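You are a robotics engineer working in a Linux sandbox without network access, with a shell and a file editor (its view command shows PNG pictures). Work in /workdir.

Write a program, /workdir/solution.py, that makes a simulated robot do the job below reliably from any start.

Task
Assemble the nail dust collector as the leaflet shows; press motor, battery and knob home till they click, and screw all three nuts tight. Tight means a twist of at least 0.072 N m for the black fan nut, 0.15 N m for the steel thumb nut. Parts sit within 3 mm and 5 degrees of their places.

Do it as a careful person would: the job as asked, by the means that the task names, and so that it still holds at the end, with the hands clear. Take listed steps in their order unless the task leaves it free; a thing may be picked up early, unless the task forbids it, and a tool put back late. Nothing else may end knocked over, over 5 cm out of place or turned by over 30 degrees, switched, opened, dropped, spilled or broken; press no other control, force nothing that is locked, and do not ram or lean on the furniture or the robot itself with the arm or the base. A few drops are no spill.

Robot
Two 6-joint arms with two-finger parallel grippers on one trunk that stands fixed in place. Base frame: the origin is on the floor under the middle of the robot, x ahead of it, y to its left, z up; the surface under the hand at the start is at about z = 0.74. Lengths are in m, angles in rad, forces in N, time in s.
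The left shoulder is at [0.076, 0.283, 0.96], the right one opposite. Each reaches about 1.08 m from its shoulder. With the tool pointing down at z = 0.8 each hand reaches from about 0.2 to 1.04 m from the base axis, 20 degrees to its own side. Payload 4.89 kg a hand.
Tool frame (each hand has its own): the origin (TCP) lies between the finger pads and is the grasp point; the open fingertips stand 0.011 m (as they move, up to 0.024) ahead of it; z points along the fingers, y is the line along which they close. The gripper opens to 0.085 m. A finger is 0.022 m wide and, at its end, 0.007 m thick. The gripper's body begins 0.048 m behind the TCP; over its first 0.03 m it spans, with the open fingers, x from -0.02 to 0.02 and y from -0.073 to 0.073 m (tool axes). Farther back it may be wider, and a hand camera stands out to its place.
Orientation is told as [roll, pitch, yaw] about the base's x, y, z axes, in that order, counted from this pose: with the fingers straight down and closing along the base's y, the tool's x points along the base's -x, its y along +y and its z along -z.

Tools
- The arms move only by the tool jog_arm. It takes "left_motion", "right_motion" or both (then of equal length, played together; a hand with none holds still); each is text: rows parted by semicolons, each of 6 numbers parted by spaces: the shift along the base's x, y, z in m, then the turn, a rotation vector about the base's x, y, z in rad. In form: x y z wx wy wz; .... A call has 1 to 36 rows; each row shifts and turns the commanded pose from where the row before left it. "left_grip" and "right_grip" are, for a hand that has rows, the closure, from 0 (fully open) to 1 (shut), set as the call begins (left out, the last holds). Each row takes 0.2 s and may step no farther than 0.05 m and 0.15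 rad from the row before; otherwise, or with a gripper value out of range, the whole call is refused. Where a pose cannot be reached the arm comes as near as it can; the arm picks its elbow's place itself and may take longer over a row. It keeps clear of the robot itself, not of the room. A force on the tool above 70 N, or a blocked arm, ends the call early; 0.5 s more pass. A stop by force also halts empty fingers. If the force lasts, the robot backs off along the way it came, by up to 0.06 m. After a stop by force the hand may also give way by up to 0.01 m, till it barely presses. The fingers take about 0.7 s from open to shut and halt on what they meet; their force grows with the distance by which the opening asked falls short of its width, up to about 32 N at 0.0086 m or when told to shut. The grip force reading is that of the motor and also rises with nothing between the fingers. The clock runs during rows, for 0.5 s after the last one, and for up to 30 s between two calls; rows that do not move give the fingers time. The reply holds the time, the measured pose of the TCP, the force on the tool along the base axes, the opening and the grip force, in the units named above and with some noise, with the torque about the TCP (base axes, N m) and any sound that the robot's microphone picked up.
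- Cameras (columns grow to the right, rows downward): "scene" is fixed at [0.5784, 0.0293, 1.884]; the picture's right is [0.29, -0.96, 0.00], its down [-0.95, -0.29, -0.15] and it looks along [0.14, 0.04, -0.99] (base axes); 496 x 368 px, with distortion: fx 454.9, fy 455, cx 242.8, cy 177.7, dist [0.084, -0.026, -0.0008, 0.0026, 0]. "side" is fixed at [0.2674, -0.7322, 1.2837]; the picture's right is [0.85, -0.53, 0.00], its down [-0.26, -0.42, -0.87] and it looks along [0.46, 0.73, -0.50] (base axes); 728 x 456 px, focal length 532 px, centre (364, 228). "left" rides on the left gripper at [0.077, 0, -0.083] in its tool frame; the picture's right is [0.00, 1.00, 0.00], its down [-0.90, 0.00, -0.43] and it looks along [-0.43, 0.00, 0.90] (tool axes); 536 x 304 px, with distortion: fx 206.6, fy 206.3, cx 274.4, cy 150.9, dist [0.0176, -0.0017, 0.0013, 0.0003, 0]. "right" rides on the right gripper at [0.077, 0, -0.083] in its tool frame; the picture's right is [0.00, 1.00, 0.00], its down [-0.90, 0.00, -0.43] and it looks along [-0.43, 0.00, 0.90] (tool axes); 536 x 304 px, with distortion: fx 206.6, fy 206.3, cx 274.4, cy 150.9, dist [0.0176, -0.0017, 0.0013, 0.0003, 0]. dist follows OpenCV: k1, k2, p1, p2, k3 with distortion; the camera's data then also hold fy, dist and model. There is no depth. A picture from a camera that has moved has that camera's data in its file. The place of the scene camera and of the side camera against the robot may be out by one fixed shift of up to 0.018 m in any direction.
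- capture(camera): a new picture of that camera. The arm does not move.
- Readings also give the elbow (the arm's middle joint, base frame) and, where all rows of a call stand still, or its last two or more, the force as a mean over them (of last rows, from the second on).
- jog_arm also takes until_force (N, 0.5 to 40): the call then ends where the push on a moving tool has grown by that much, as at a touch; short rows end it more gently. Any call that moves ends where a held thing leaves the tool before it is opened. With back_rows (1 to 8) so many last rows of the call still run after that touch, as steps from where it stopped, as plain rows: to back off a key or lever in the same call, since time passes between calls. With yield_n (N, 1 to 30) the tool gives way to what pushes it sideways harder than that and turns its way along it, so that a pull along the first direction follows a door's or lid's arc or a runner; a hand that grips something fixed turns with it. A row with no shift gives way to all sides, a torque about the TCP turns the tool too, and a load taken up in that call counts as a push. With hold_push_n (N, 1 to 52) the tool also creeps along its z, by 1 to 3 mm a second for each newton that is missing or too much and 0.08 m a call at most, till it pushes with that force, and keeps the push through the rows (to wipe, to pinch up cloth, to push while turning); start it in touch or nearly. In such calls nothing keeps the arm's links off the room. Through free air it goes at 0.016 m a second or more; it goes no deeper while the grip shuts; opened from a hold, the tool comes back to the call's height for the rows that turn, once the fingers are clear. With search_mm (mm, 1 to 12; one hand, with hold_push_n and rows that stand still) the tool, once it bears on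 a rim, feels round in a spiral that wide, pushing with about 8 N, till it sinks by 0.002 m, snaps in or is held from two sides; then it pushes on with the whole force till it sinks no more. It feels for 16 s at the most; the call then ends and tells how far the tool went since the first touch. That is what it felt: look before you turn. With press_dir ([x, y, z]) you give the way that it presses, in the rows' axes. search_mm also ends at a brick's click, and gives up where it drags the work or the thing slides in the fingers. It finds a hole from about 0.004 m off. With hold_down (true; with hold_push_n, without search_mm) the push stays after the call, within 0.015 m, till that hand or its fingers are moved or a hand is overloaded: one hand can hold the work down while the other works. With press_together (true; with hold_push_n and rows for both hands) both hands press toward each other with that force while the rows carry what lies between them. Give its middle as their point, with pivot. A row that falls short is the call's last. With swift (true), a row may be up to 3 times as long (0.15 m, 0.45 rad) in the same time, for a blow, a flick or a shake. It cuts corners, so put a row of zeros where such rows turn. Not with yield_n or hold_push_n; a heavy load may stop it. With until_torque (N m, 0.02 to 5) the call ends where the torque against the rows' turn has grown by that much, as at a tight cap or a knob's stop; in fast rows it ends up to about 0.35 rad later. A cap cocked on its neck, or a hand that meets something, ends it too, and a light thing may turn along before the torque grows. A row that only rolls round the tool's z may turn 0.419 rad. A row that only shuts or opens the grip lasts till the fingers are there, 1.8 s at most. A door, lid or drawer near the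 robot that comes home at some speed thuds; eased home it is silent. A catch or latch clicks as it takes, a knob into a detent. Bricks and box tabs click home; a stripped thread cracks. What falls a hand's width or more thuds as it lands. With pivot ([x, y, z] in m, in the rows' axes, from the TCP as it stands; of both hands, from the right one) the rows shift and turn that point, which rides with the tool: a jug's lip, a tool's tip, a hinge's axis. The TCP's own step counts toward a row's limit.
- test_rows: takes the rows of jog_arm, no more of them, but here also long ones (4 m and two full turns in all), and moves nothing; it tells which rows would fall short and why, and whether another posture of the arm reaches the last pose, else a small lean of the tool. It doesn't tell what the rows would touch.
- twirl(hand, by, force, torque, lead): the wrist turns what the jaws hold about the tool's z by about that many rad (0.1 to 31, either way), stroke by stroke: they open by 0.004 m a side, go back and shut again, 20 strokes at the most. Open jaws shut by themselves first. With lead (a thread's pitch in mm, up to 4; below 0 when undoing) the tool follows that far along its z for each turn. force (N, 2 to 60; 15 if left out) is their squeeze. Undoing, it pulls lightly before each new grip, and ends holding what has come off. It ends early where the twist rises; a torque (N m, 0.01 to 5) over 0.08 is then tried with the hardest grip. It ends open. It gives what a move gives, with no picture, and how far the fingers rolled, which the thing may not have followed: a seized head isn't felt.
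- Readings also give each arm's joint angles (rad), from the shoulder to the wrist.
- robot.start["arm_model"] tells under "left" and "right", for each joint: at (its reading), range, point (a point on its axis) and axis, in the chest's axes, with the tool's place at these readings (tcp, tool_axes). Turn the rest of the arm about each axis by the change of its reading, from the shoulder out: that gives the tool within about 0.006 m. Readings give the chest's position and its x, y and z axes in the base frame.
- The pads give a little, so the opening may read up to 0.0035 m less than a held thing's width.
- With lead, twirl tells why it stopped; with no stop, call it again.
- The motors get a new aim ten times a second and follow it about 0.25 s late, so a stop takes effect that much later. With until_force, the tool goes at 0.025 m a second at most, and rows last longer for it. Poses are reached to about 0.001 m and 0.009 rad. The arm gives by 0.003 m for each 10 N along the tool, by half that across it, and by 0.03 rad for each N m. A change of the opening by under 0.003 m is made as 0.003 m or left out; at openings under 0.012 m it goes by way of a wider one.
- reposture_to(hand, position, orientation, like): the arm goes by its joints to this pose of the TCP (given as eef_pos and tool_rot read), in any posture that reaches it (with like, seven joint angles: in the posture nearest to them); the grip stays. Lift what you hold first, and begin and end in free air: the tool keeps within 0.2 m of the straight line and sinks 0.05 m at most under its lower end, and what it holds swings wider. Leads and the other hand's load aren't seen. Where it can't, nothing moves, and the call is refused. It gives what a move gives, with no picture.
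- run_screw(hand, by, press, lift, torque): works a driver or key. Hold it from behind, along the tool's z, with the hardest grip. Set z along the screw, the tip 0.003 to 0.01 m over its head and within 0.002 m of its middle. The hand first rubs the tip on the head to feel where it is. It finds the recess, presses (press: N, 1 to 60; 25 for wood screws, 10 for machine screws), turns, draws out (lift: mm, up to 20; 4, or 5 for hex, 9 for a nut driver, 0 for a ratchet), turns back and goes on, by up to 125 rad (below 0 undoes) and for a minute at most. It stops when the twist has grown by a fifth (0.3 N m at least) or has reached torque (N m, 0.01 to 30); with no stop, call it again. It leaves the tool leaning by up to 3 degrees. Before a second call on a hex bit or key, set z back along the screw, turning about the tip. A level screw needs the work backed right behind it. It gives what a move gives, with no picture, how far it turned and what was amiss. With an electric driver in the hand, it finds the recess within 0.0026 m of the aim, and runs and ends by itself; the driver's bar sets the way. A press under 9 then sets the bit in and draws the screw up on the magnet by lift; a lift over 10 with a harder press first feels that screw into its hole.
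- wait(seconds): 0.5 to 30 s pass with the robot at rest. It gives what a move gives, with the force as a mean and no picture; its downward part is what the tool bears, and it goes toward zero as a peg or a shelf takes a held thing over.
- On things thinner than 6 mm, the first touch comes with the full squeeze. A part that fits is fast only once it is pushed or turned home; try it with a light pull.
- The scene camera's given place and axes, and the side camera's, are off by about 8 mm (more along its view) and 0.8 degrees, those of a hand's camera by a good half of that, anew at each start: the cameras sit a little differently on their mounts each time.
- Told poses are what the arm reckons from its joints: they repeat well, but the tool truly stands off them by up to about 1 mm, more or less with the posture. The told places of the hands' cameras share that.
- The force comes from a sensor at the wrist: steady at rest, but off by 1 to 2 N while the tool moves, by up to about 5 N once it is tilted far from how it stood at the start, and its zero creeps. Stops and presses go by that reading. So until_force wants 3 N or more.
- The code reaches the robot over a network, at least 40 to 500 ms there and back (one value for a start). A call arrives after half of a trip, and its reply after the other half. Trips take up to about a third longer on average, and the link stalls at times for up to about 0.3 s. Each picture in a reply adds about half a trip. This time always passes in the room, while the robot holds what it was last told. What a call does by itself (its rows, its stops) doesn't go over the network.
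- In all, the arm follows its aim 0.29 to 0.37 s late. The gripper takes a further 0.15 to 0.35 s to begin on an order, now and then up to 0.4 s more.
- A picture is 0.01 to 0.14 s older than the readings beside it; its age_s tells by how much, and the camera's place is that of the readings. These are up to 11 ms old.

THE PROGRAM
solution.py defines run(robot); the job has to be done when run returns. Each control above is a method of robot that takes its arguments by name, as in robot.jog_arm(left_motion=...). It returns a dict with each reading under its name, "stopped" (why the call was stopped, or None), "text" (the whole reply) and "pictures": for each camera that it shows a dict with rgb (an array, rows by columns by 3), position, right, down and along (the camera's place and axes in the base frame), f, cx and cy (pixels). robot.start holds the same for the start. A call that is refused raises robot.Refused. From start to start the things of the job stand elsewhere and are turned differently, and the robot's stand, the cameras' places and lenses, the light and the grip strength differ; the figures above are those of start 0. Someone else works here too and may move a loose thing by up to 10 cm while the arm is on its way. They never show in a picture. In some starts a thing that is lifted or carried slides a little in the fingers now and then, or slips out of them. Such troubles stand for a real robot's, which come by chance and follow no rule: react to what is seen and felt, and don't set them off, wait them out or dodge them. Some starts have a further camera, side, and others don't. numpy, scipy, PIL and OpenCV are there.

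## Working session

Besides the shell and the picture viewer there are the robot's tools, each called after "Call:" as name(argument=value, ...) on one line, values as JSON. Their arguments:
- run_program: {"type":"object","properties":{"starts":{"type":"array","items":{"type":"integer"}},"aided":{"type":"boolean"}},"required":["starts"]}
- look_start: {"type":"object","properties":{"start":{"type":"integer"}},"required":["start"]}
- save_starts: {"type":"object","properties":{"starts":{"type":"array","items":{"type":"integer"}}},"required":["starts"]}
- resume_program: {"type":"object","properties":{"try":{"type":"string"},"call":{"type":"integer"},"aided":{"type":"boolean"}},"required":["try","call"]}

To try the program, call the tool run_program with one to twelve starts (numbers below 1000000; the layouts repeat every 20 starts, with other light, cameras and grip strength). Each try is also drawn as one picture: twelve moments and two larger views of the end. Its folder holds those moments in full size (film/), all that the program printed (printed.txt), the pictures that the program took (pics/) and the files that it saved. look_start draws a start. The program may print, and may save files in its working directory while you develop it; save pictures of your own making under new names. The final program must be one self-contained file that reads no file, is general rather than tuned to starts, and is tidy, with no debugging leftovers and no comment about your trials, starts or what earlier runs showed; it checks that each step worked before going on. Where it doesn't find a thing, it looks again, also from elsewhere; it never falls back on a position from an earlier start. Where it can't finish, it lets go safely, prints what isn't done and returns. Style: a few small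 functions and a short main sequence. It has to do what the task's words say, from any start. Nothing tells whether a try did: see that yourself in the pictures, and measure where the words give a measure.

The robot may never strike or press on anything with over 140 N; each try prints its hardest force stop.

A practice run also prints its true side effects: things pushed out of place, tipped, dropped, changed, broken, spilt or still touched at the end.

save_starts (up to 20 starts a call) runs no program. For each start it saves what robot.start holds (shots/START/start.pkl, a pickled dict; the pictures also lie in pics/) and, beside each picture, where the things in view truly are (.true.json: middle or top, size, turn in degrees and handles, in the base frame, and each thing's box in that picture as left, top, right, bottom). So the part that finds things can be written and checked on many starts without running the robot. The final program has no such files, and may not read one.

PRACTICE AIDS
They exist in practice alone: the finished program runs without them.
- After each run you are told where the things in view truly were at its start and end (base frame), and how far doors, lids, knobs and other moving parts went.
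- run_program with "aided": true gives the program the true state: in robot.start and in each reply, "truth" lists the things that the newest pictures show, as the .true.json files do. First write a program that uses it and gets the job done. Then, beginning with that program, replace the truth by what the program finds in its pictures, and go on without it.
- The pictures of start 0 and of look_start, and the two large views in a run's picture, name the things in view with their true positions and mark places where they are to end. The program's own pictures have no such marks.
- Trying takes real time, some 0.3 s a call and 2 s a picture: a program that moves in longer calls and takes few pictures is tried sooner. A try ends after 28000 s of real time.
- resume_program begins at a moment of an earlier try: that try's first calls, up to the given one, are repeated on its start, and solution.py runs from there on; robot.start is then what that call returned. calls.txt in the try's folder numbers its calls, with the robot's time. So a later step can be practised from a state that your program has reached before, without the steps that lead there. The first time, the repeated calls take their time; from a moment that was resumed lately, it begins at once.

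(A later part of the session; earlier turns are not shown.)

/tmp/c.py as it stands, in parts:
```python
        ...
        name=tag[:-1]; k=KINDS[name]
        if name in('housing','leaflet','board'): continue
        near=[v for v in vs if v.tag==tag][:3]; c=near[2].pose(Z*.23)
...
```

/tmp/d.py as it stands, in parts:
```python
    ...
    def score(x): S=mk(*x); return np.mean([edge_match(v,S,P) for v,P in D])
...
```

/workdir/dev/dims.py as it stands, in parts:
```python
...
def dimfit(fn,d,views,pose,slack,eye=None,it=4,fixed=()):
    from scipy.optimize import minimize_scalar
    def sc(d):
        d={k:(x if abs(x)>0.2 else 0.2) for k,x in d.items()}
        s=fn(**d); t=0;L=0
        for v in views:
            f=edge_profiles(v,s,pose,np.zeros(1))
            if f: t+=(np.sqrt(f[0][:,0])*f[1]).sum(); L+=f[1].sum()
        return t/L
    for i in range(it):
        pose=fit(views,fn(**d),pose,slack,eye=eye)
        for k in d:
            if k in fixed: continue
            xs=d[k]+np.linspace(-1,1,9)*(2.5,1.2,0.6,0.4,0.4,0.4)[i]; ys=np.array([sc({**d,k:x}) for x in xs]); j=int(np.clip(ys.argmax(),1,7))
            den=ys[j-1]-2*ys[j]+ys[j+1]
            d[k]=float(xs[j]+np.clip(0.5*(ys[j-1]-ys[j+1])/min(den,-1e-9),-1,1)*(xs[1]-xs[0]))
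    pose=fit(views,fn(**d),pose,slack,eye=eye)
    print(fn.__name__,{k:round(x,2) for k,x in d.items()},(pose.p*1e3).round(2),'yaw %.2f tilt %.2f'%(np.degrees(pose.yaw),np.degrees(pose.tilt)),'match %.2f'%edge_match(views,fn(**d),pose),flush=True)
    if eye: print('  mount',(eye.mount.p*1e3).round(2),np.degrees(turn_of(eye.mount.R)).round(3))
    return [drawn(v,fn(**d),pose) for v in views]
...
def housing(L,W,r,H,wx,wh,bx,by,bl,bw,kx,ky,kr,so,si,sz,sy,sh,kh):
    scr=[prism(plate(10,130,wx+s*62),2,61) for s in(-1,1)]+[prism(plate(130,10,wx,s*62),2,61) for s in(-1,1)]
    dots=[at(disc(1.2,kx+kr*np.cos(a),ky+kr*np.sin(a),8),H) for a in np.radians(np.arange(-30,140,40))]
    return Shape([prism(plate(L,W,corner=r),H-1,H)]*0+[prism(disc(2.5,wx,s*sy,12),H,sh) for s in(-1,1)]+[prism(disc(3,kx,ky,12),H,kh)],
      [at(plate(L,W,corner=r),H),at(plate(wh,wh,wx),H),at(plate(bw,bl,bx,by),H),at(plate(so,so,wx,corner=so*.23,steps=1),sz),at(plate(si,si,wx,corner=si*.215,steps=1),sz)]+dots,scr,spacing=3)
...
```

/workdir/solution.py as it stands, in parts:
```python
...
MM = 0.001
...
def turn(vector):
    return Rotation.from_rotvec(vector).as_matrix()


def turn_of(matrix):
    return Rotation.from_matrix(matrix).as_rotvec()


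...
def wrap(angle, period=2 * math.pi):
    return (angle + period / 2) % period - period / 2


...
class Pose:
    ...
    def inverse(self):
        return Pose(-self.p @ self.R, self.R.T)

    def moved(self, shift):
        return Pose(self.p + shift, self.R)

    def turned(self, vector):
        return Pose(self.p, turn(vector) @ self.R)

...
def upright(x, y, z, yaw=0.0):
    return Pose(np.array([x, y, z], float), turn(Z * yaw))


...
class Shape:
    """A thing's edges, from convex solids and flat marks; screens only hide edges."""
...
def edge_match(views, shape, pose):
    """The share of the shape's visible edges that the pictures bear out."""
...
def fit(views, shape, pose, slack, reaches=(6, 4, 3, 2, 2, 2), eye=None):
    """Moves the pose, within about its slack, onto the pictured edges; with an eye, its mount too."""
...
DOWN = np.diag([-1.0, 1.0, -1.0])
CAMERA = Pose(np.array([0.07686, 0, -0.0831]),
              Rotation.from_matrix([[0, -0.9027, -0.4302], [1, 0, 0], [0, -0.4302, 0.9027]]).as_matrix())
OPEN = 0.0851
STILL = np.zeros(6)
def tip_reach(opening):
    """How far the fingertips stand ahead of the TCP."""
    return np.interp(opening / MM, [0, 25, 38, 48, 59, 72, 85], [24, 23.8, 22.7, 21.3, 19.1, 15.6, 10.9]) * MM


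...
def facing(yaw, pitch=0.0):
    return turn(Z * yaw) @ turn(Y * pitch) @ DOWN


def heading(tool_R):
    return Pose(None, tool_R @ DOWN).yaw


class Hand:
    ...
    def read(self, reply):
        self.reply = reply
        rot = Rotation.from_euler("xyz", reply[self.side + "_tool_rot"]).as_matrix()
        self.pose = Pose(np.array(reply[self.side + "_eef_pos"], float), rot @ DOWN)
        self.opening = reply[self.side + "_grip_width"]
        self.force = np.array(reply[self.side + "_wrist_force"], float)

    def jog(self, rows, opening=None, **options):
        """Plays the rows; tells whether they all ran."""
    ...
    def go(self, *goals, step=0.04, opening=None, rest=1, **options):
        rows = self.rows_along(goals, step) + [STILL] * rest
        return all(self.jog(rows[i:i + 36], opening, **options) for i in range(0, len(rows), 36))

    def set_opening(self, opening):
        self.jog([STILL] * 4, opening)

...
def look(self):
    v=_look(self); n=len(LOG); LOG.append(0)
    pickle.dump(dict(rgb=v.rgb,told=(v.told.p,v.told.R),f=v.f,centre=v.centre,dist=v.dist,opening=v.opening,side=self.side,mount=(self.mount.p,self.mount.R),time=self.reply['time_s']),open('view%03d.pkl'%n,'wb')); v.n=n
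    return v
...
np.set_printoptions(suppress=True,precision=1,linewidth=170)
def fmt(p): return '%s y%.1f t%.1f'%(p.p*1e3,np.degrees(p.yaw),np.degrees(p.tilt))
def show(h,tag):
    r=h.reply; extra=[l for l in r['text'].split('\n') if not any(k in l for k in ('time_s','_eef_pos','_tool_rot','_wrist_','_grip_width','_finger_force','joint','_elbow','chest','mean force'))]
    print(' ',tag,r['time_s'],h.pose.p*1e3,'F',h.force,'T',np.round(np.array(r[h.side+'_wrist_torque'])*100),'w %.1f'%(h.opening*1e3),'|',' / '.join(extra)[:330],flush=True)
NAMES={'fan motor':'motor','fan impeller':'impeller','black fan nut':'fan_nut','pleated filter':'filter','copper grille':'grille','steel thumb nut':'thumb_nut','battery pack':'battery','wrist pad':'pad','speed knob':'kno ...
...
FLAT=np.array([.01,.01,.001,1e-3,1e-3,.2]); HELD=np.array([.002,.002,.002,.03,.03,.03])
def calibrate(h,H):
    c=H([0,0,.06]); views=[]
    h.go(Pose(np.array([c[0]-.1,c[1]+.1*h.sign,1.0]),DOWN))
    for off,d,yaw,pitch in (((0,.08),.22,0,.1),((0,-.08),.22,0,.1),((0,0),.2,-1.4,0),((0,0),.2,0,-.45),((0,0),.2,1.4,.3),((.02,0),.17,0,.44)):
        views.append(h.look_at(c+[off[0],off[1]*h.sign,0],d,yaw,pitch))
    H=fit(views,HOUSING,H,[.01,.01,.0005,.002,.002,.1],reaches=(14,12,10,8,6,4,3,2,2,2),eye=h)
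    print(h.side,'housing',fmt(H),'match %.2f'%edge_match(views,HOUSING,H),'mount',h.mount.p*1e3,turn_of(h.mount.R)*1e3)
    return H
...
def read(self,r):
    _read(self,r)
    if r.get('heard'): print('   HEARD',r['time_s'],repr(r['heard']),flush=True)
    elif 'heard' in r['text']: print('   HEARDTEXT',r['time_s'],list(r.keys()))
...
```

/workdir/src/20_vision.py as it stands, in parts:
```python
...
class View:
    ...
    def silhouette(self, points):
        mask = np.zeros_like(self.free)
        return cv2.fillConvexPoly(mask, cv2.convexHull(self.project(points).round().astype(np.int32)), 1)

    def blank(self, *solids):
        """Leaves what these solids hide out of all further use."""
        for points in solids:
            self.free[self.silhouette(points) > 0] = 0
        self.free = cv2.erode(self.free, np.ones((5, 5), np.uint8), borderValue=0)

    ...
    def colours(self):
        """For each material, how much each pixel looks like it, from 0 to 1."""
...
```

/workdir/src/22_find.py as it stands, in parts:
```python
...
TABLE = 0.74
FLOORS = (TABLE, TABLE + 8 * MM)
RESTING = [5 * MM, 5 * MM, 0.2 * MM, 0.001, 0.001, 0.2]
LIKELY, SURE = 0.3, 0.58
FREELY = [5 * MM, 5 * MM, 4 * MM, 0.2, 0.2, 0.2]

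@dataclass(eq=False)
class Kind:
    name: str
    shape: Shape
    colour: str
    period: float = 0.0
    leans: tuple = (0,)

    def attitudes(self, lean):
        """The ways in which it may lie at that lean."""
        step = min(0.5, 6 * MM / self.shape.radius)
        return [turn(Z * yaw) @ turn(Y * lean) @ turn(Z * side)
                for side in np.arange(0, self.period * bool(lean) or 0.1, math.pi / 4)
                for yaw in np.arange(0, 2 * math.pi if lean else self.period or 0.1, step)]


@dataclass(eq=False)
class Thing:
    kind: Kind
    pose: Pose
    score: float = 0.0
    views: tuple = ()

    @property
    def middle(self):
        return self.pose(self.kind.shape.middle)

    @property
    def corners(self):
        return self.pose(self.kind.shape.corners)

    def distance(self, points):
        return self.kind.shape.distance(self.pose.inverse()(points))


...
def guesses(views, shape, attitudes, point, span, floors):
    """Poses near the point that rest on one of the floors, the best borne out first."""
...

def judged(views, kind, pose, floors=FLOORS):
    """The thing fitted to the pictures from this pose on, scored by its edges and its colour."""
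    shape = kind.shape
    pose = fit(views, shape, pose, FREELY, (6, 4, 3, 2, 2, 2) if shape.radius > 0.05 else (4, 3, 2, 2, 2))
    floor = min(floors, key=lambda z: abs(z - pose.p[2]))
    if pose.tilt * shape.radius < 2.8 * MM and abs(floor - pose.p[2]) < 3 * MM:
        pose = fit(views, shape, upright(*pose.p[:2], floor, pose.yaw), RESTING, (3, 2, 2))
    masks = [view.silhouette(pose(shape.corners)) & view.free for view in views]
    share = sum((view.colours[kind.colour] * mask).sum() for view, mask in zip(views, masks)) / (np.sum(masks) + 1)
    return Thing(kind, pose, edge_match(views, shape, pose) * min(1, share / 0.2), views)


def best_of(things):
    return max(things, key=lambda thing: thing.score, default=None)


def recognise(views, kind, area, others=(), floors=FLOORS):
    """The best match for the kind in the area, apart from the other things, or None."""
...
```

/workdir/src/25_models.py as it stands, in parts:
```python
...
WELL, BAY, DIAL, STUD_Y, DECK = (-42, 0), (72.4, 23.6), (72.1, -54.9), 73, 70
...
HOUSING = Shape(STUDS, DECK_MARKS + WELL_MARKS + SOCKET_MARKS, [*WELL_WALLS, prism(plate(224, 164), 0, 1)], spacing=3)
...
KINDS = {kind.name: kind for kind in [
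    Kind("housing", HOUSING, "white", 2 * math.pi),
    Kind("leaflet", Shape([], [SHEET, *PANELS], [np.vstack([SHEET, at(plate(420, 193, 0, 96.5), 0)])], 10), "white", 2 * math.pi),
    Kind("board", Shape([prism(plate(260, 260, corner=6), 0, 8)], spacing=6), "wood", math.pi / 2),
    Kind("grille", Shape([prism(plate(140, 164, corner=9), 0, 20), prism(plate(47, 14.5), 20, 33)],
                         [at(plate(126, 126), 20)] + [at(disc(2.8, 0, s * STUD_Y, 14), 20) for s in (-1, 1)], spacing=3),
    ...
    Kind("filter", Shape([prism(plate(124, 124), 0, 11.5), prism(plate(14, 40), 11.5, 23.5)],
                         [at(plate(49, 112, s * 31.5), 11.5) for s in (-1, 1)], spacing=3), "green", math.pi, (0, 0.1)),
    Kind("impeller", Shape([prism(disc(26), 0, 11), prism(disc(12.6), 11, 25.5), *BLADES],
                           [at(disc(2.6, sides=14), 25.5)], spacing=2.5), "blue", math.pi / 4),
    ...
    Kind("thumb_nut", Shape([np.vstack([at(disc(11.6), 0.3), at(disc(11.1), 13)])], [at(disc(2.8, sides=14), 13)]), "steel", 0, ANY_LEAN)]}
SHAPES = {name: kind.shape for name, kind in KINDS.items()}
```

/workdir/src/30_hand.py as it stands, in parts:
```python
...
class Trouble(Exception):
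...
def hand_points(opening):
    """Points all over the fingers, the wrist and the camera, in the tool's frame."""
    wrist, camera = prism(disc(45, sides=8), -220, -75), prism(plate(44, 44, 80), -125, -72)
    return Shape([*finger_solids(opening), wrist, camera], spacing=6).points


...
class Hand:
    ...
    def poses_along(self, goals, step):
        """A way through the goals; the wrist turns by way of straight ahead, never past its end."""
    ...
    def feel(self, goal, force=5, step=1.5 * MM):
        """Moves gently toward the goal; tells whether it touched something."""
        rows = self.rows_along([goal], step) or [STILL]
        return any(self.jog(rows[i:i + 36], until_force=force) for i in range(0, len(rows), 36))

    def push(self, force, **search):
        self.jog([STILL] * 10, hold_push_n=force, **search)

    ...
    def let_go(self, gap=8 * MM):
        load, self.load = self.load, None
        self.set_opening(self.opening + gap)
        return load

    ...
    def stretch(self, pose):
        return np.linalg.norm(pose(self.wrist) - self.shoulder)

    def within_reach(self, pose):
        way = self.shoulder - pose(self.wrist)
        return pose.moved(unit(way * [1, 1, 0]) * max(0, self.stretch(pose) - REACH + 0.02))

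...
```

```bash
cd /workdir; python3 - <<'E'
p='src/22_find.py'; s=open(p).read()
a=s.index('def judged('); b=s.index('def best_of')
s=s[:a]+'''def judged(views, kind, pose, floors=FLOORS):
    """The thing fitted to the pictures from this pose on, level if that does nearly as well, and its score."""
    shape = kind.shape
    pose = fit(views, shape, pose, FREELY, (9, 7, 5, 4, 3, 2, 2) if shape.radius > 0.06 else (4, 3, 2, 2, 2))
    match = edge_match(views, shape, pose)
    if pose.tilt < 0.4:
        floor = min(floors, key=lambda z: abs(z - pose.p[2]))
        level = fit(views, shape, upright(*pose(shape.middle)[:2], floor, pose.yaw), RESTING, (3, 2, 2))
        if 1.12 * edge_match(views, shape, level) > match:
            pose, match = level, 1.12 * edge_match(views, shape, level)
    masks = [view.silhouette(pose(shape.corners)) & view.free for view in views]
    share = sum((view.colours[kind.colour] * mask).sum() for view, mask in zip(views, masks)) / (np.sum(masks) + 1)
    return Thing(kind, pose, match * min(1, share / 0.2), views)


'''+s[b:]
s=s.replace("LIKELY, SURE = 0.3, 0.58","LIKELY, SURE = 0.33, 0.62")
open(p,'w').write(s)
p='src/25_models.py'; s=open(p).read()
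s=s.replace('''"green", math.pi, (0, 0.1)),''','''"green", math.pi),''')
s=s.replace("SHAPES = {name: kind.shape for name, kind in KINDS.items()}\n",'''

@dataclass(eq=False)
class Step:
    """One part of the leaflet's order. Lengths are in mm."""
    name: str
    seat: tuple         # its foot in the housing's frame
    width: float        # between the fingers
    tips: float         # the fingertips above its foot
    meets: float        # how far above the seat it may first touch
    rests: float = 0    # how far above the seat it stops once it has found its way in
    across: float = 0   # the way the fingers close, from its own x (rad)
    click: bool = False
    twist: float = 0    # the least twist of a tight nut (N m)

    @property
    def kind(self):
        return KINDS[self.name]


STEPS = [Step("motor", (*WELL, 7), 38, 8, 6, 1.5, click=True),
         Step("impeller", (*WELL, 16.5), 25.6, 14, 28),
         Step("fan_nut", (*WELL, 42.5), 19.8, 3, 9, 4.5, twist=0.072),
         Step("filter", (*WELL, 61.3), 14, 13, 9),
         Step("grille", (*WELL, DECK), 14, 22, 30, across=math.pi / 2),
         Step("thumb_nut", (WELL[0], -STUD_Y, 90), 24, 2.5, 10, 4.5, twist=0.15),
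         Step("thumb_nut", (WELL[0], STUD_Y, 90), 24, 2.5, 10, 4.5, twist=0.15),
         Step("battery", (*BAY, 40), 38, 33, 30, 10, click=True),
         Step("pad", (*BAY, DECK), 56, 10, 1),
         Step("knob", (*DIAL, DECK), 26, 5, 11, 9, click=True)]
''')
open(p,'w').write(s)
E
cat > src/40_bench.py <<'E'


# ---------------------------------------------------------------- what stands where

OVER_ALL = TABLE + 0.12
HIGH = TABLE + 0.31
AROUND_HOUSING = [((0, 0.08), 0.22, 0, 0.1), ((0, -0.08), 0.22, 0, 0.1), ((0, 0), 0.2, -1.4, 0),
                  ((0, 0), 0.2, 0, -0.45), ((0, 0), 0.2, 1.4, 0.3), ((0.02, 0), 0.18, 0, 0.44)]


class Bench:
    """The table as last seen, and the moves that need to know of it."""

    def __init__(self, robot):
        self.hands = [Hand(robot, side) for side in ("right", "left")]
        self.hand = self.housing = self.leaflet = None
        self.boards, self.loose, self.done, self.surveys = [], [], [], 0

    @property
    def fixtures(self):
        return [thing for thing in (self.housing, self.leaflet, *self.boards) if thing]

    def seat(self, step):
        return self.housing.pose @ upright(*np.multiply(step.seat, MM))

    def park(self, hand):
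        self.travel(hand, Pose(np.array([0.45, 0.42 * hand.sign, HIGH]), DOWN), OPEN)

    def use(self, hand):
        if self.hand not in (None, hand):
            self.park(self.hand)
        self.hand = hand
        return hand

    def travel(self, hand, goal, opening=None):
        """Takes the hand to the goal, over everything on the table and round the leaflet."""
        body = hand.body()
        start, end = (pose.moved(Z * max(0, OVER_ALL - pose(body)[:, 2].min())) for pose in (hand.aim, goal))

        def room(route):
            return min(0.02, *(self.leaflet.distance(pose(body)).min() for pose in hand.poses_along(route, 0.02)))

        if start.p[2] > hand.aim.p[2] + MM:
            hand.go(start, step=0.015)
        routes = [[end]] + [[hand.aim.moved(-X * back), end.moved(-X * back), end] for back in (0.05, 0.12)]
        hand.go(*(max(routes, key=room) if self.leaflet else routes[0]), opening=opening)
        if end.p[2] > goal.p[2]:
            hand.go(goal, step=0.015)

    def look_from(self, hand, pose):
        pose = hand.within_reach(pose)
        while self.leaflet and self.leaflet.distance(pose(hand_points(OPEN))).min() < 0.02:
            pose = pose.moved([-0.01, 0, 0.005])
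        self.travel(hand, pose, OPEN)
        return hand.look()

    def look_at(self, hand, point, distance, yaw, pitch):
        R = facing(yaw, pitch)
        return self.look_from(hand, Pose(point - R @ CAMERA(Z * distance), R))

    def look_down(self, hand, places, yaw=0.0):
        return [self.look_from(hand, Pose(np.array([np.clip(x, 0.33, 0.82), y * hand.sign, HIGH]), facing(yaw, 0.15)))
                for x, y in places]

    def find_housing(self, hand):
        kind = self.housing.kind if self.housing else KINDS["housing"]
        for y, yaw in ((0.1, 0), (0.0, 0.5), (0.05, -0.5)):
            views = self.look_down(hand, [(x, y) for x in (0.45, 0.62, 0.79)], yaw)
            found = recognise(views, kind, [[0.3, -0.35], [1.1, 0.35]], floors=[TABLE])
            if found and found.score > 0.45:
                self.housing = replace(found, pose=upright(*found.pose.p[:2], TABLE, found.pose.yaw), views=())
                return
        raise Trouble("the housing is not to be seen")

    def calibrate(self, hand):
        """Learns how the hand's camera sits on its mount, from pictures all round the housing."""
        middle = self.housing.pose(Z * 0.06)
        views = [self.look_at(hand, middle + [x, y * hand.sign, 0], *how) for (x, y), *how in AROUND_HOUSING]
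        pose = fit(views, HOUSING, self.housing.pose, [0.01, 0.01, 0.3 * MM, 0.002, 0.002, 0.1],
                   (14, 12, 10, 8, 6, 4, 3, 2, 2, 2), eye=hand)
        self.housing = replace(self.housing, pose=upright(*pose.p[:2], TABLE, pose.yaw), views=views[2:])
        return edge_match(views, HOUSING, pose) > 0.45

    def refit_housing(self, views):
        shape = self.housing.kind.shape
        pose = fit(views, shape, self.housing.pose, RESTING, (7, 5, 4, 3, 2, 2))
        if min(edge_match([view], shape, pose) for view in views) < 0.25:
            return False
        self.housing = replace(self.housing, pose=upright(*pose.p[:2], TABLE, pose.yaw), views=views)
        return True

    def see_housing(self, hand):
        """Looks where exactly the housing stands now; returns the pictures."""
        for _ in range(3):
            views = [self.look_at(hand, self.housing.pose(Z * 0.06), 0.21, *how) for how in ((0.7, 0), (-0.7, 0.3))]
            if self.refit_housing(views):
                return views
            self.find_housing(hand)
        raise Trouble("the housing is not to be made out")

    def survey(self, hand):
        x, shift = self.housing.pose.p[0], 0.03 * (self.surveys % 3)
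        places = [(x - 0.25, 0.36), (x - 0.07, 0.4), (x + 0.12, 0.36), (x + 0.12, 0.12), (x - 0.07, 0.08), (x - 0.25, 0.12)]
        return self.look_down(hand, np.add(places, [-shift, shift]))

    def take_stock(self, views):
        """Finds the leaflet, the boards and the parts that are still to be fitted."""
        self.surveys += 1
        x, y, _ = self.housing.pose.p
        area = [[x - 0.36, y - 0.68], [x + 0.28, y + 0.68]]
        if not self.leaflet:
            kind, point = KINDS["leaflet"], np.array([x + 0.25, y, TABLE + 0.1])
            near = sorted(views, key=lambda view: np.linalg.norm(view.tool.p - point))[:4]
            facing_us = [turn(Z * (yaw - math.pi / 2)) for yaw in np.arange(-0.3, 0.31, 0.02)]
            self.leaflet = best_of(judged(near, kind, pose, [TABLE])
                                   for pose in guesses(near, kind.shape, facing_us, point, 0.16, [TABLE])[:3])
            for edge in (area[0][1], area[1][1]):
                half = np.sort([[area[0][0], y], [area[1][0], edge]], axis=0)
                self.boards.append(recognise(views, KINDS["board"], half, floors=[TABLE]))
        self.loose = []
        for step in sorted(STEPS[len(self.done):], key=lambda step: -step.kind.shape.radius):
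            self.loose += filter(None, [recognise(views, step.kind, area, [self.housing, self.leaflet, *self.loose])])

    def get_to_know(self):
        for hand in self.hands:
            self.park(hand)
        views = []
        for hand in self.hands:
            self.use(hand)
            if not self.housing:
                self.find_housing(hand)
            if not self.calibrate(hand):
                hand.mount = upright(0, 0, 0)
                self.find_housing(hand)
                if not self.calibrate(hand):
                    raise Trouble(f"the {hand.side} camera does not make out the housing")
            views += self.survey(hand)
        self.take_stock(views)

    def look_everywhere(self):
        order = sorted(self.hands, key=lambda hand: hand is not self.hand)
        self.take_stock([view for hand in order for view in self.survey(self.use(hand))])

    def inspect(self, hand, thing):
        """Looks at a loose thing from close by; returns it as it lies now, or None."""
        self.loose.remove(thing)
        for turn_by in (0, 0.4, -0.4):
            point = np.r_[thing.middle[:2], TABLE + 0.02]
            views = [self.look_at(hand, point, 0.23, yaw + turn_by, pitch)
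                     for yaw, pitch in ((0.9, -0.25), (-0.9, -0.25), (0, 0.25))]
            seen = judged(views, thing.kind, thing.pose)
            if seen.score < SURE:
                area = point[:2] + np.array([[-0.15], [0.15]])
                others = [self.housing, self.leaflet, *self.loose]
                seen = best_of(filter(None, [seen, recognise(views, thing.kind, area, others)]))
            if seen.score > LIKELY:
                if math.dist(seen.middle[:2], point[:2]) < 0.02:
                    self.loose.append(seen)
                    return seen
                thing = seen
        return None

    def free_spot(self, radius):
        """A place in front of the housing with room for a thing of this radius."""
        x, y, _ = self.housing.pose.p
        spots = np.mgrid[x - 0.3 + radius:x - 0.1:0.01, y - 0.18:y + 0.18:0.01, TABLE:TABLE + 1].reshape(3, -1).T
        room = np.min([thing.distance(spots + Z * 4 * MM) for thing in self.fixtures + self.loose], axis=0)
        return spots[np.argmax(room.clip(0, radius + 0.07) - 0.1 * abs(spots[:, 1]) - 0.02 * abs(spots[:, 0] - x + 0.2))]

    def record(self, step):
        """From now on the part belongs to the housing's shape."""
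        self.done.append(step)
        shape, part, seat = self.housing.kind.shape, step.kind.shape, upright(*np.multiply(step.seat, MM))
        solids, marks = [seat(solid) for solid in part.solids], [seat(mark) for mark in part.marks]
        if step.name == "grille":
            shape = Shape(shape.solids + solids, shape.marks + marks, shape.screens, spacing=3)
        else:
            shape = Shape(shape.solids, shape.marks, shape.screens + [np.vstack(solids)], spacing=3)
        self.housing = replace(self.housing, kind=replace(self.housing.kind, shape=shape))
E
cat > src/50_job.py <<'E'


# ---------------------------------------------------------------- taking and setting down

LEAST_PITCH, MOST_PITCH = -0.4, 0.8


def grasps(step, pose):
    """Ways to take the part: the tool's pose, the width between the fingers, and a price."""
    kind = step.kind
    for angle in np.arange(0, 2 * math.pi, min(kind.period, math.pi / 2) or math.pi / 12):
        across = turn(Z * (step.across + angle)) @ X
        y, up = pose.R @ across, pose.R[:, 2]
        if pose.tilt < (0.55 if kind.period else 0.1):
            if kind.period and abs(wrap(angle, kind.period)) > 0.01:
                continue
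            for higher in (0, 3, 6.5):
                reach = (step.tips + higher) * MM + tip_reach(step.width * MM)
                yield Pose(pose(Z * reach), np.c_[np.cross(up, y), y, -up]), step.width * MM, 3 * higher
        elif abs(y[2]) < 0.25:
            yaw, width = math.atan2(-y[0], y[1]), np.ptp(kind.shape.corners @ across)
            lean = math.atan2(up @ turn(Z * yaw) @ X, up[2])
            R = facing(yaw, np.clip(lean - np.clip(lean, -0.75, 0.75), LEAST_PITCH, MOST_PITCH))
            for depth in (6, 4, 2, 0):
                tcp = pose(kind.shape.middle) + R[:, 2] * (depth * MM - tip_reach(width))
                yield Pose(tcp, R), width, 2 * (6 - depth) + 40 * abs(y[2])


def best_grasp(hand, step, thing, obstacles):
    """The grasp with the most room round the hand: the tool's pose, the width and the opening."""
    offers = []
    for tool, width, price in grasps(step, thing.pose):
        for gap in (16 * MM, 8 * MM) if abs(heading(tool.R)) < SWING + 0.2 else ():
            opening = round(min(width + gap, OPEN), 3)
            points = np.vstack([tool(hand_points(opening)) - tool.R[:, 2] * back for back in (0, 0.02, 0.045)])
            lowest = tool(hand_points(round(width, 3)))[:, 2].min()
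            room = np.array([lowest - TABLE] + [other.distance(points).min() for other in obstacles]) / MM
            cost = price + (0.15 * (10 - room[1:]).clip(0) ** 2).sum() + 100 * (1.2 - room).clip(0).sum()
            cost += abs(heading(tool.R)) + 4 * (gap < 10 * MM) + 100 * (hand.stretch(tool) > REACH)
            offers.append((cost, tool, width, opening))
    if not offers:
        raise Trouble(f"there is no way to take the {step.name}")
    return min(offers, key=lambda offer: offer[0])[1:]


def take(bench, hand, step, thing):
    """Grips the part, after a last look from just above it, and lifts it a little."""
    shape = thing.kind.shape
    obstacles = [other for other in bench.fixtures + bench.loose
                 if other is not thing and other.distance(thing.middle[None])[0] > -2 * MM]
    tool, width, opening = best_grasp(hand, step, thing, obstacles)
    bench.travel(hand, tool.moved(-tool.R[:, 2] * 0.045), opening)
    view = hand.look()
    pose = fit([*thing.views, view], shape, thing.pose, FREELY if thing.pose.tilt else RESTING, (3, 2, 2))
    if edge_match([view], shape, pose) < 0.2:
        raise Trouble(f"the {step.name} is not where it was")
    tool = tool.moved(pose(shape.middle) - thing.middle)
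    hand.go(tool.moved(-tool.R[:, 2] * 0.035))
    if hand.feel(tool, force=6, step=4 * MM):
        raise Trouble(f"the fingers met something on their way to the {step.name}")
    hand.go(tool)
    hand.set_opening(0)
    if abs(hand.opening - width) > 4 * MM:
        hand.set_opening(opening)
        raise Trouble(f"the fingers missed the {step.name}")
    held = tool.inverse() @ thing.pose.moved(pose(shape.middle) - thing.middle + tool.p - hand.pose.p)
    hand.load = Thing(thing.kind, held.moved(-Y * held(shape.middle)[1]))
    bench.loose = [other for other in bench.loose if other is not thing]
    hand.go(hand.aim.moved(Z * 0.02), step=5 * MM)


def set_down(bench, hand):
    """Stands the load on a free spot, as upright as the wrist can make it."""
    load = hand.load
    up = DOWN @ load.pose.R[:, 2]
    R = facing(0, np.clip(-math.atan2(up[0], up[2]), LEAST_PITCH, MOST_PITCH))
    spot = bench.free_spot(load.kind.shape.radius)
    tool = Pose(np.r_[(spot - R @ load.middle)[:2], TABLE - (hand.body() @ R[2]).min()], R)
    bench.travel(hand, tool.moved(Z * 0.025))
    hand.feel(tool.moved(-Z * 3 * MM), force=4)
    hand.go(hand.aim.moved(Z * 0.5 * MM))
    hand.let_go(16 * MM)
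    hand.go(hand.aim.moved(-R[:, 2] * 0.04), step=0.01)
    bench.loose.append(Thing(load.kind, upright(*spot, (tool @ load.pose).yaw)))


def tool_over(seat, step):
    return Pose(seat(Z * ((step.tips + step.meets + 10) * MM + tip_reach(step.width * MM))), DOWN)


def fetch(bench, step):
    """Gets the part upright into a hand that reaches its seat; returns that hand."""
    for _ in range(7):
        things = [thing for thing in bench.loose if thing.kind is step.kind]
        if not things:
            bench.look_everywhere()
            continue
        thing, goal = max(things, key=lambda thing: thing.score or 1), tool_over(bench.seat(step), step)
        hand = bench.use(min(bench.hands, key=lambda hand: hand.stretch(Pose(thing.middle, DOWN))
                             + 0.2 * (hand.stretch(goal) > REACH)))
        if not any(view.eye is hand for view in bench.housing.views):
            bench.see_housing(hand)
        thing = bench.inspect(hand, thing)
        if thing:
            take(bench, hand, step, thing)
            nearer = min(other.stretch(goal) for other in bench.hands)
            if (DOWN @ hand.load.pose.R)[2, 2] > 0.999 and hand.stretch(goal) <= max(REACH, nearer):
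                return hand
            set_down(bench, hand)
    raise Trouble(f"the {step.name} was not found or could not be stood upright")


def draw_near(bench):
    """Where a seat is beyond both arms, slides the housing a little toward the robot by its rim."""
    beyond = max(min(hand.stretch(tool_over(bench.seat(step), step)) for hand in bench.hands) for step in STEPS) - REACH
    if beyond < -5 * MM:
        return
    rim = min((bench.housing.pose(np.array([-10, y, 80]) * MM) for y in (-69.5, 69.5)), key=lambda point: point[0])
    tool = Pose(rim, facing(wrap(bench.housing.pose.yaw, math.pi)))
    room = min(bench.housing.distance(thing.corners + X * 0.045).min() for thing in bench.loose) + 0.04
    shift = -X * np.clip(min(beyond + 0.015, room), 0, 0.04)
    hand = bench.hand
    bench.travel(hand, tool.moved(Z * 0.025), 45 * MM)
    if not hand.feel(tool):
        hand.set_opening(0)
        hand.go(hand.aim.moved(shift), step=3 * MM)
        hand.let_go(16 * MM)
        bench.housing.pose = bench.housing.pose.moved(shift)
    bench.see_housing(hand)


# ---------------------------------------------------------------- fitting

def check_load(hand, view):
    """Allows for a load that has slid down the fingers; one that has turned or shifted won't do."""
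    shape, was = hand.load.kind.shape, view.tool @ hand.load.pose
    along_fingers = [0.15 * MM, 0.15 * MM, 5 * MM, 0.003, 0.003, 0.003]
    slid = max((fit([view], shape, was.moved(-Z * drop * MM), along_fingers, (4, 3, 2, 2)) for drop in (0, 4, 8, 12)),
               key=lambda pose: edge_match([view], shape, pose) - 5 * abs(pose.p[2] - was.p[2]))
    match, free = (edge_match([view], shape, pose) for pose in (slid, fit([view], shape, slid, FREELY)))
    if match < max(0.2, 0.65 * free):
        raise Trouble(f"the {hand.load.kind.name} has shifted in the fingers")
    if was.p[2] - slid.p[2] > 1.5 * MM:
        hand.load.pose = hand.load.pose.moved(Z * (was.p[2] - slid.p[2]))


def seated_tool(bench, hand, step):
    """The tool's pose when the load is in its seat."""
    seat, held = bench.seat(step), hand.load.pose
    yaw, period = SWING if step.twist else 0.0, step.kind.period
    if period:
        yaw += wrap(seat.yaw - Pose(None, DOWN @ held.R).yaw - yaw, period)
    return Pose(seat.p - facing(yaw) @ held.p, facing(yaw))


def height(hand, tool):
    return (hand.pose.p[2] - tool.p[2]) / MM


def bring_in(bench, hand, step):
    """Lowers the load into its guide, feeling round for it if need be; returns the seated tool pose."""
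    for attempt in range(3):
        bench.travel(hand, seated_tool(bench, hand, step).moved(Z * (step.meets + 18) * MM))
        view = hand.look()
        check_load(hand, view)
        view.blank(view.tool(hand.load.corners))
        if step.kind.shape.radius < 0.06 and not bench.refit_housing([view] + bench.housing.views * (not attempt)):
            bench.housing.views = ()
            raise Trouble("the housing is not where it was")
        tool = seated_tool(bench, hand, step)
        hand.go(tool.moved(Z * (step.meets + 5) * MM), step=5 * MM)
        hand.go(tool.moved(Z * (step.meets + 5) * MM))
        hand.sounds = ""
        hand.feel(tool.moved(-Z * 3 * MM))
        if height(hand, tool) > step.rests + 1.5 or step.meets - step.rests < 3 and step.click:
            hand.push(12 if step.click else 5, search_mm=4)
        if height(hand, tool) < step.rests + 2.2:
            return tool
        hand.go(hand.aim.moved(Z * (step.meets + 18 - height(hand, tool)) * MM), step=4 * MM)
    raise Trouble(f"the {step.name} does not find its way in")


def press_home(hand, step, tool):
    """Presses until it clicks: in the grip first, then with the fingertips on its top."""
    hand.push(30)
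    load = hand.let_go()
    if "snap" in hand.sounds:
        return
    top = step.kind.shape.solids[0][:, 2].max()
    on_top = Pose(np.r_[hand.pose.p[:2], tool(load.pose.p)[2] + top + tip_reach(0.014)], tool.R)
    hand.go(on_top.moved(Z * (step.meets + 8) * MM), step=5 * MM)
    hand.set_opening(0.014)
    hand.feel(on_top)
    hand.push(42)
    if "snap" not in hand.sounds and height(hand, on_top) > 3.5:
        stuck = height(hand, on_top) - 2
        hand.go(hand.aim.moved(Z * 5 * MM))
        hand.set_opening((step.width + 8) * MM)
        hand.feel(tool.moved(Z * stuck * MM))
        hand.set_opening(0)
        hand.load = load
        raise Trouble(f"the {step.name} did not click")


def tighten(hand, step, zero):
    """Turns the nut on in small steps until the twist is well over its due; tells whether it got there."""
    felt = [0, 0, 0]
    while len(felt) < 24 and sorted(felt)[-3] < 1.5 * step.twist and (len(felt) < 12 or max(felt) > 0.06):
        hand.roll(0.7 * step.twist)
        felt.append(hand.twist - zero)
    return sorted(felt)[-3] > 1.1 * step.twist


def screw(hand, step, tool):
    """Runs the nut down stroke by stroke and tightens it."""
    hand.push(4)
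    axis = hand.pose(hand.load.pose.p)
    grip = Pose(np.r_[axis[:2], tool(hand.load.pose.p)[2] + (step.tips + 2) * MM + tip_reach(step.width * MM)], tool.R)
    for _ in range(16):
        seated = hand.roll(heading(hand.aim.R) + SWING, until_torque=0.08)
        hand.let_go()
        zero = hand.twist
        hand.roll(heading(hand.aim.R) - SWING)
        hand.go(grip)
        hand.set_opening(0)
        if abs(hand.opening - step.width * MM) > 3 * MM:
            hand.set_opening((step.width + 8) * MM)
            raise Trouble(f"the {step.name} is off its thread")
        if seated and tighten(hand, step, zero):
            hand.let_go()
            return
        hand.go(hand.aim.moved(-Z * 0.6 * MM))
    hand.load = Thing(step.kind, grip.inverse() @ upright(*axis))
    raise Trouble(f"the {step.name} does not get tight")


def in_place(bench, hand, step):
    """Looks at the result. A part that lies in its place only loosely is taken again if it is off."""
    views = bench.see_housing(hand)
    if step.click or step.twist:
        return
    seat, shape = bench.seat(step), step.kind.shape
    starts = [seat.turned(Z * yaw) for yaw in (np.arange(0, step.kind.period, 0.15) if step.kind.period < 1 else [0])]
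    pose = max((fit(views, shape, start, FREELY) for start in starts), key=lambda pose: edge_match(views, shape, pose))
    off = seat.inverse() @ pose
    if edge_match(views, shape, pose) < 0.25:
        raise Trouble(f"the {step.name} is not in its place")
    if np.linalg.norm(off.p[:2]) > 2.4 * MM or off.p[2] > 4 * MM or off.tilt > 0.07:
        take(bench, hand, step, Thing(step.kind, pose, views=views))
        raise Trouble(f"the {step.name} sat askew")


def back_off(bench):
    """Gets the hand out of what it was doing, and stands its load on the table."""
    hand = bench.hand
    hand.jog([STILL] * 3)
    if hand.load:
        set_down(bench, hand)
    else:
        hand.go(hand.aim.moved(-hand.aim.R[:, 2] * 0.02), step=5 * MM)
    bench.housing.views = ()


def install(bench, step):
    problem = None
    for _ in range(6):
        try:
            if problem:
                back_off(bench)
            hand = fetch(bench, step)
            tool = bring_in(bench, hand, step)
            if step.click:
                press_home(hand, step, tool)
            elif step.twist:
                screw(hand, step, tool)
            else:
                hand.let_go()
            in_place(bench, hand, step)
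            return bench.record(step)
        except (Trouble, bench.hand.robot.Refused) as trouble:
            problem = trouble
    raise Trouble(problem)


def finish(bench):
    """Lets go of anything still held and takes the hands away."""
    try:
        if bench.hand and bench.hand.load:
            set_down(bench, bench.hand)
    finally:
        for hand in bench.hands:
            bench.park(hand)


def run(robot):
    bench = Bench(robot)
    try:
        bench.get_to_know()
        draw_near(bench)
        for step in STEPS:
            install(bench, step)
    except (Trouble, robot.Refused) as trouble:
        print(f"Stopped: {trouble}. Not fitted:", ", ".join(step.name for step in STEPS[len(bench.done):]))
    finish(bench)
E
cat > dev/debug.py <<'E'


# ================= development logging only
import pickle, time, traceback
np.set_printoptions(suppress=True,precision=1,linewidth=170)
NOW=[0.]; NV=[0]; TRUTH={}; NCALL=[0]; LOGF=open('log.txt','w')
def log(*a): print('%d@%.0f'%(NCALL[0],NOW[0]),*a,file=LOGF,flush=True)
def fmt(p): return '%s y%.1f t%.1f'%(p.p*1e3,np.degrees(p.yaw),np.degrees(p.tilt))
def th(t): return 'None' if t is None else '%s %s s%.2f'%(t.kind.name,fmt(t.pose),t.score)
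class Spy:
    def __init__(s,r): s.r=r
    def __getattr__(s,k): return getattr(s.r,k)
    def capture(s,**kw):
        NCALL[0]+=1; r=s.r.capture(**kw); s.last=r; return r
    def jog_arm(s,**kw):
        NCALL[0]+=1
        try: r=s.r.jog_arm(**kw)
        except Exception as e: log('REFUSED',e,str(kw)[:300]); raise
        NOW[0]=r['time_s']; side='left' if 'left_motion' in kw else 'right'; o={k:v for k,v in kw.items() if 'motion' not in k and 'grip' not in k}
        if o or r['stopped'] or r.get('heard'):
            extra=[l for l in r['text'].split('\n') if 'went since' in l]
            log('   ',side[0],o,np.array(r[side+'_eef_pos'])*1e3,'yaw %.2f'%r[side+'_tool_rot'][2],'F',np.array(r[side+'_wrist_force']),'Tz %.2f'%r[side+'_wrist_torque'][2],'w %.1f ff %.0f'%(r[side+'_grip_width']*1e3,r[side+'_finger_force']),'HEARD '+str(r['heard']) if r.get('heard') else '',(r['stopped'] or '')[:110].replace('the force on the tool changed by as much as was asked; the commanded pose now lies','touch'),*extra)
        return r
_look=Hand.look
def look(self):
    v=_look(self); v.n=NV[0]; NV[0]+=1
    pickle.dump(dict(rgb=v.rgb,told=(v.told.p,v.told.R),f=v.f,centre=v.centre,dist=v.dist,opening=self.opening,side=self.side,mount=(self.mount.p,self.mount.R),time=NOW[0],call=NCALL[0],truth=self.robot.last.get('truth'),load=self.load and (self.load.kind.name,self.load.pose.p,self.load.pose.R)),open('view%03d.pkl'%v.n,'wb'))
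    return v
Hand.look=look
_tinit=Trouble.__init__
def tinit(s,*a): _tinit(s,*a); log('TROUBLE',*a); print('%d@%.0f TROUBLE'%(NCALL[0],NOW[0]),str(a[0])[:90])
Trouble.__init__=tinit
def spy(owner,name,before=None,after=None):
    f=owner[name] if isinstance(owner,dict) else getattr(owner,name)
    def g(*a,**k):
        if before: log(name,before(*a,**k))
        t0=time.process_time(); r=f(*a,**k)
        if after: log(name,'->',after(r,*a,**k),'v%d cpu%.0f'%(NV[0]-1,time.process_time()-t0))
        return r
    owner.__setitem__(name,g) if isinstance(owner,dict) else setattr(owner,name,g)
G=globals()
spy(Bench,'find_housing',after=lambda r,b,h:th(b.housing))
spy(Bench,'calibrate',after=lambda r,b,h:'%s %s m%.2f mount %s %s'%(r,fmt(b.housing.pose),edge_match(b.housing.views,HOUSING,b.housing.pose),h.mount.p*1e3,turn_of(h.mount.R)*1e3))
spy(Bench,'refit_housing',after=lambda r,b,vs:'%s %s %s'%(r,fmt(b.housing.pose),['%.2f'%edge_match([v],b.housing.kind.shape,b.housing.pose) for v in vs]))
spy(Bench,'take_stock',after=lambda r,b,vs:'\n      '.join(th(t) for t in [b.leaflet,*b.boards,*b.loose]))
spy(Bench,'inspect',after=lambda r,b,h,t:h.side+' '+th(r))
spy(Bench,'free_spot',after=lambda r,*a:r*1e3)
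spy(G,'install',before=lambda b,s:'=========== '+s.name)
spy(G,'best_grasp',after=lambda r,h,s,t,o:'%s head %.2f tilt %.2f w%.0f o%.0f room %s'%(r[0].p*1e3,heading(r[0].R),np.arccos(min(1,-r[0].R[2,2])),r[1]*1e3,r[2]*1e3,{x.kind.name:round(x.distance(r[0](hand_points(r[2]))).min()*1e3,1) for x in o if x.distance(r[0](hand_points(r[2]))).min()<.015}))
spy(G,'take',after=lambda r,b,h,s,t:'w %.1f held %s'%(h.opening*1e3,fmt(Pose(np.zeros(3),DOWN)@h.load.pose)))
def _cl(h,v):
    S=h.load.kind.shape; was=v.tool@h.load.pose; fr=fit([v],S,was,FREELY); sl=fit([v],S,was,[0.15*MM,0.15*MM,5*MM,.003,.003,.003],(4,3,2,2))
    return 'v%d was %.2f slid %.2f dz %.1f free %.2f d %s t%.1f'%(v.n,edge_match([v],S,was),edge_match([v],S,sl),(sl.p[2]-was.p[2])*1e3,edge_match([v],S,fr),(fr.p-was.p)*1e3,np.degrees(fr.tilt))
spy(G,'check_load',before=_cl)
spy(G,'bring_in',after=lambda r,b,h,s:'goal %s off %s'%(r.p*1e3,(h.pose.p-r.p)*1e3))
spy(G,'set_down',before=lambda b,h:h.side)
spy(G,'draw_near',after=lambda r,b:fmt(b.housing.pose))
_roll=Hand.roll; FELT=[]
def roll(s,a,**k):
    r=_roll(s,a,**k)
    if 0<a<.2 and not k: FELT.append(round(s.twist*100))
    return r
Hand.roll=roll
def _ti(r,h,s,z):
    o='%s zero %.3f %s'%(r,z,FELT); print(s.name,sorted(FELT)[-3:],end='; '); FELT.clear(); return o
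spy(G,'tighten',after=_ti)
def _ip(r,b,h,s):
    seat,S,vs=b.seat(s),s.kind.shape,b.housing.views
    p=max((fit(vs,S,seat.turned(Z*y),FREELY) for y in (np.arange(0,.78,.15) if s.name=='impeller' else [0])),key=lambda p:edge_match(vs,S,p)); return '%s m%.2f'%(fmt(seat.inverse()@p),edge_match(vs,S,p))
spy(G,'in_place',after=_ip)
_run=run
def run(robot):
    try: _run(Spy(robot)); print('END %.0f s, %d calls, %d views'%(NOW[0],NCALL[0],NV[0]))
    except Exception: log(traceback.format_exc()); print(traceback.format_exc()[-600:])
E
cat > mk <<'E'
#!/bin/bash
cd /workdir; cat src/[0-9]*.py "$@" > solution.py; python3 -m py_compile solution.py
E
./mk dev/debug.py; python3 -m pyflakes solution.py 2>/dev/null | head; wc -l solution.py; ls runs/009_start2 | head -20
export OMP_NUM_THREADS=1 OPENBLAS_NUM_THREADS=1; sed -i "s/if name in('housing','leaflet','board'): continue/if name not in sys.argv[2:]: continue/" /tmp/c.py; K="filter thumb_nut fan_nut pad knob"; time (./py /tmp/c.py 0 $K > /tmp/o0 2>&1 & ./py /tmp/c.py 1 $K > /tmp/o1 2>&1; wait); cat /tmp/o0 /tmp/o1 | sort -s -k1,1
```

```text
1213 solution.py
calls.txt
film
film.png
pics
printed.txt
solution.py
view000.pkl
view001.pkl
view002.pkl
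view003.pkl
view004.pkl
view005.pkl
view006.pkl
view007.pkl
view008.pkl
view009.pkl
view010.pkl
view011.pkl
view012.pkl
view013.pkl
fan_nut 0.3s 20: 0.79/0.39 d0.3,0.0 t0/0 | 22: 0.72 d1.0,0.1 t0/0 | 24: 0.77 d0.4,0.0 t0/0 | 26: 0.77 d0.6,0.1 t0/0 | 28: 0.51 d0.5,0.1 t0/0 | 30: 0.77 d0.6,0.1 t0/0 | 32: 0.76 d0.3,0.1 t0/0 | 34: 0.81 d0.4,0.0 t0/0 | 36: 0.69/0.34 d0.8,0.1 t0/0 | 38: 0.79 d0.8,0.0 t0/0
fan_nut 0.4s 21: 0.79 d0.5,0.1 t0/0 | 23: 0.76 d0.1,0.1 t0/0 | 25: 0.80 d0.4,0.1 t0/0 | 27: 0.78 d0.8,0.1 t0/0 | 29: 0.58/0.41 d0.8,-0.8 t30/35 | 31: 0.77 d0.4,0.1 t0/0 | 33: 0.76/0.45 d0.8,0.1 t0/0 | 35: 0.61/0.37 d1.0,-0.1 t86/90 | 37: 0.72 d0.4,0.1 t0/0 | 39: 0.77 d1.1,0.0 t0/0
filter 2.3s 20: 0.76 d0.5,-0.1 t5/5 | 22: 0.80 d1.2,-0.6 t0/0 | 24: 0.70 d0.5,-0.1 t5/5 | 26: 0.91 d0.4,-0.1 t0/0 | 28: 0.61 d0.6,-0.7 t0/0 | 30: 0.86 d0.5,-0.0 t0/0 | 32: 0.84 d0.3,-0.1 t0/0 | 34: 0.76 d0.3,-0.6 t6/6 | 36: 0.62 d0.9,-0.4 t7/6 | 38: 0.88 d0.6,-0.4 t0/0
filter 2.3s 21: 0.69 d0.9,-0.1 t5/5 | 23: 0.79 d0.3,-0.8 t0/0 | 25: 0.87 d0.5,-0.5 t0/0 | 27: 0.71 d0.3,-0.2 t5/6 | 29: 0.70 d0.1,-0.8 t6/6 | 31: 0.81 d0.5,-0.4 t0/0 | 33: 0.87 d0.3,-0.3 t0/0 | 35: 0.84 d0.9,-0.9 t0/0 | 37: 0.75 d0.7,-0.0 t0/0 | 39: 0.69 d1.5,-0.4 t6/6
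knob 0.3s 20: 0.73 d0.3,-0.6 t0/0 | 22: 0.65 d1.4,-0.6 t0/0 | 24: 0.61 d0.6,-0.6 t0/0 | 26: 0.73 d0.6,-0.4 t0/0 | 28: 0.50 d1.5,-0.5 t0/0 | 30: 0.65 d0.7,-0.4 t0/0 | 32: 0.61 d0.4,-0.6 t0/0 | 34: 0.68 d0.2,-0.6 t0/0 | 36: 0.60 d0.8,-0.5 t0/0 | 38: 0.64 d0.5,-0.6 t0/0
knob 0.3s 21: 0.67 d0.4,-0.5 t0/0 | 23: 0.64 d0.1,-0.5 t32/36 | 25: 0.64 d0.2,-0.6 t0/0 | 27: 0.65 d1.2,-0.4 t0/0 | 29: 0.64 d0.5,-0.6 t0/0 | 31: 0.67 d0.5,-0.6 t0/0 | 33: 0.69 d0.4,-0.5 t0/0 | 35: 0.76 d1.2,-0.6 t0/0 | 37: 0.68 d0.7,-0.5 t0/0 | 39: 0.60 d1.1,-0.5 t0/0
pad 4.5s 20: 0.55 d0.5,0.2 t0/0 | 22: 0.57 d0.4,0.4 t0/0 | 24: 0.61 d1.0,0.6 t0/0 | 26: 0.58 d0.3,-0.4 t9/9 | 28: 0.51 d0.5,0.2 t0/0 | 30: 0.55 d1.0,-0.9 t11/10 | 32: 0.63 d0.7,-0.4 t13/13 | 34: 0.60/0.36 d0.4,0.4 t0/0 | 36: 0.58 d0.3,0.1 t0/0 | 38: 0.67/0.43 d0.4,0.5 t0/0
pad 4.4s 21: 0.67 d0.4,0.3 t0/0 | 23: 0.71 d0.6,0.1 t0/0 | 25: 0.62 d0.4,-0.3 t9/10 | 27: 0.51 d1.2,-1.3 t8/8 | 29: 0.61 d0.2,0.5 t10/10 | 31: 0.47 d0.6,0.2 t0/0 | 33: 0.57 d0.4,-0.6 t12/12 | 35: 0.54 d0.7,-0.7 t10/9 | 37: 0.64 d0.1,0.7 t0/0 | 39: 0.54 d0.5,-0.9 t12/10
thumb_nut 1.1s 20: 0.67 d0.4,0.6 t0/0 | 20: 0.52 d0.6,0.6 t0/0 | 22: 0.60 d0.7,-0.3 t0/0 | 22: 0.65 d1.0,-0.3 t0/0 | 24: 0.64 d1.0,0.7 t0/0 | 24: 0.56 d0.9,-0.2 t0/0 | 26: 0.65 d0.4,-0.4 t0/0 | 26: 0.67 d0.2,-0.4 t0/0 | 28: 0.51 d0.6,-0.4 t0/0 | 28: 0.48 d0.2,0.6 t0/0 | 30: 0.60 d0.8,-0.4 t0/0 | 30: 0.70 d0.8,0.6 t0/0 | 32: 0.68 d1.0,-0.3 t0/0 | 32: 0.73 d0.7,-0.1 t32/32 | 34: 0.58 d0.1,-0.3 t0/0 | 34: 0.65 d0.4,-0.4 t0/0 | 36: 0.72 d0.3,0.6 t0/0 | 36: 0.57 d0.2,-0.3 t0/0 | 38: 0.64 d0.5,-0.4 t0/0 | 38: 0.60 d0.3,-0.4 t0/0
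thumb_nut 1.0s 21: 0.62 d0.3,0.7 t0/0 | 21: 0.58 d0.3,-0.4 t0/0 | 23: 0.75 d0.6,0.6 t0/0 | 23: 0.65 d0.7,-0.3 t0/0 | 25: 0.65 d0.8,-0.4 t0/0 | 25: 0.74 d0.9,-0.1 t26/26 | 27: 0.66 d0.8,0.6 t0/0 | 27: 0.73/0.35 d1.2,0.0 t27/26 | 29: 0.65 d0.7,0.6 t0/0 | 29: 0.69 d0.3,0.8 t26/27 | 31: 0.52 d1.2,0.6 t0/0 | 31: 0.40 d0.6,-1.0 t43/42 | 33: 0.57 d0.7,-0.4 t0/0 | 33: 0.61/0.34 d0.5,0.6 t0/0 | 35: 0.51 d0.5,-0.3 t34/33 | 35: 0.65 d1.2,0.6 t0/0 | 37: 0.69 d0.7,0.8 t0/0 | 37: 0.63 d0.2,-0.3 t0/0 | 39: 0.53 d0.7,-0.5 t34/33 | 39: 0.65 d0.4,-0.4 t0/0
real	1m47.445s
user	3m29.279s
sys	0m1.395s
```

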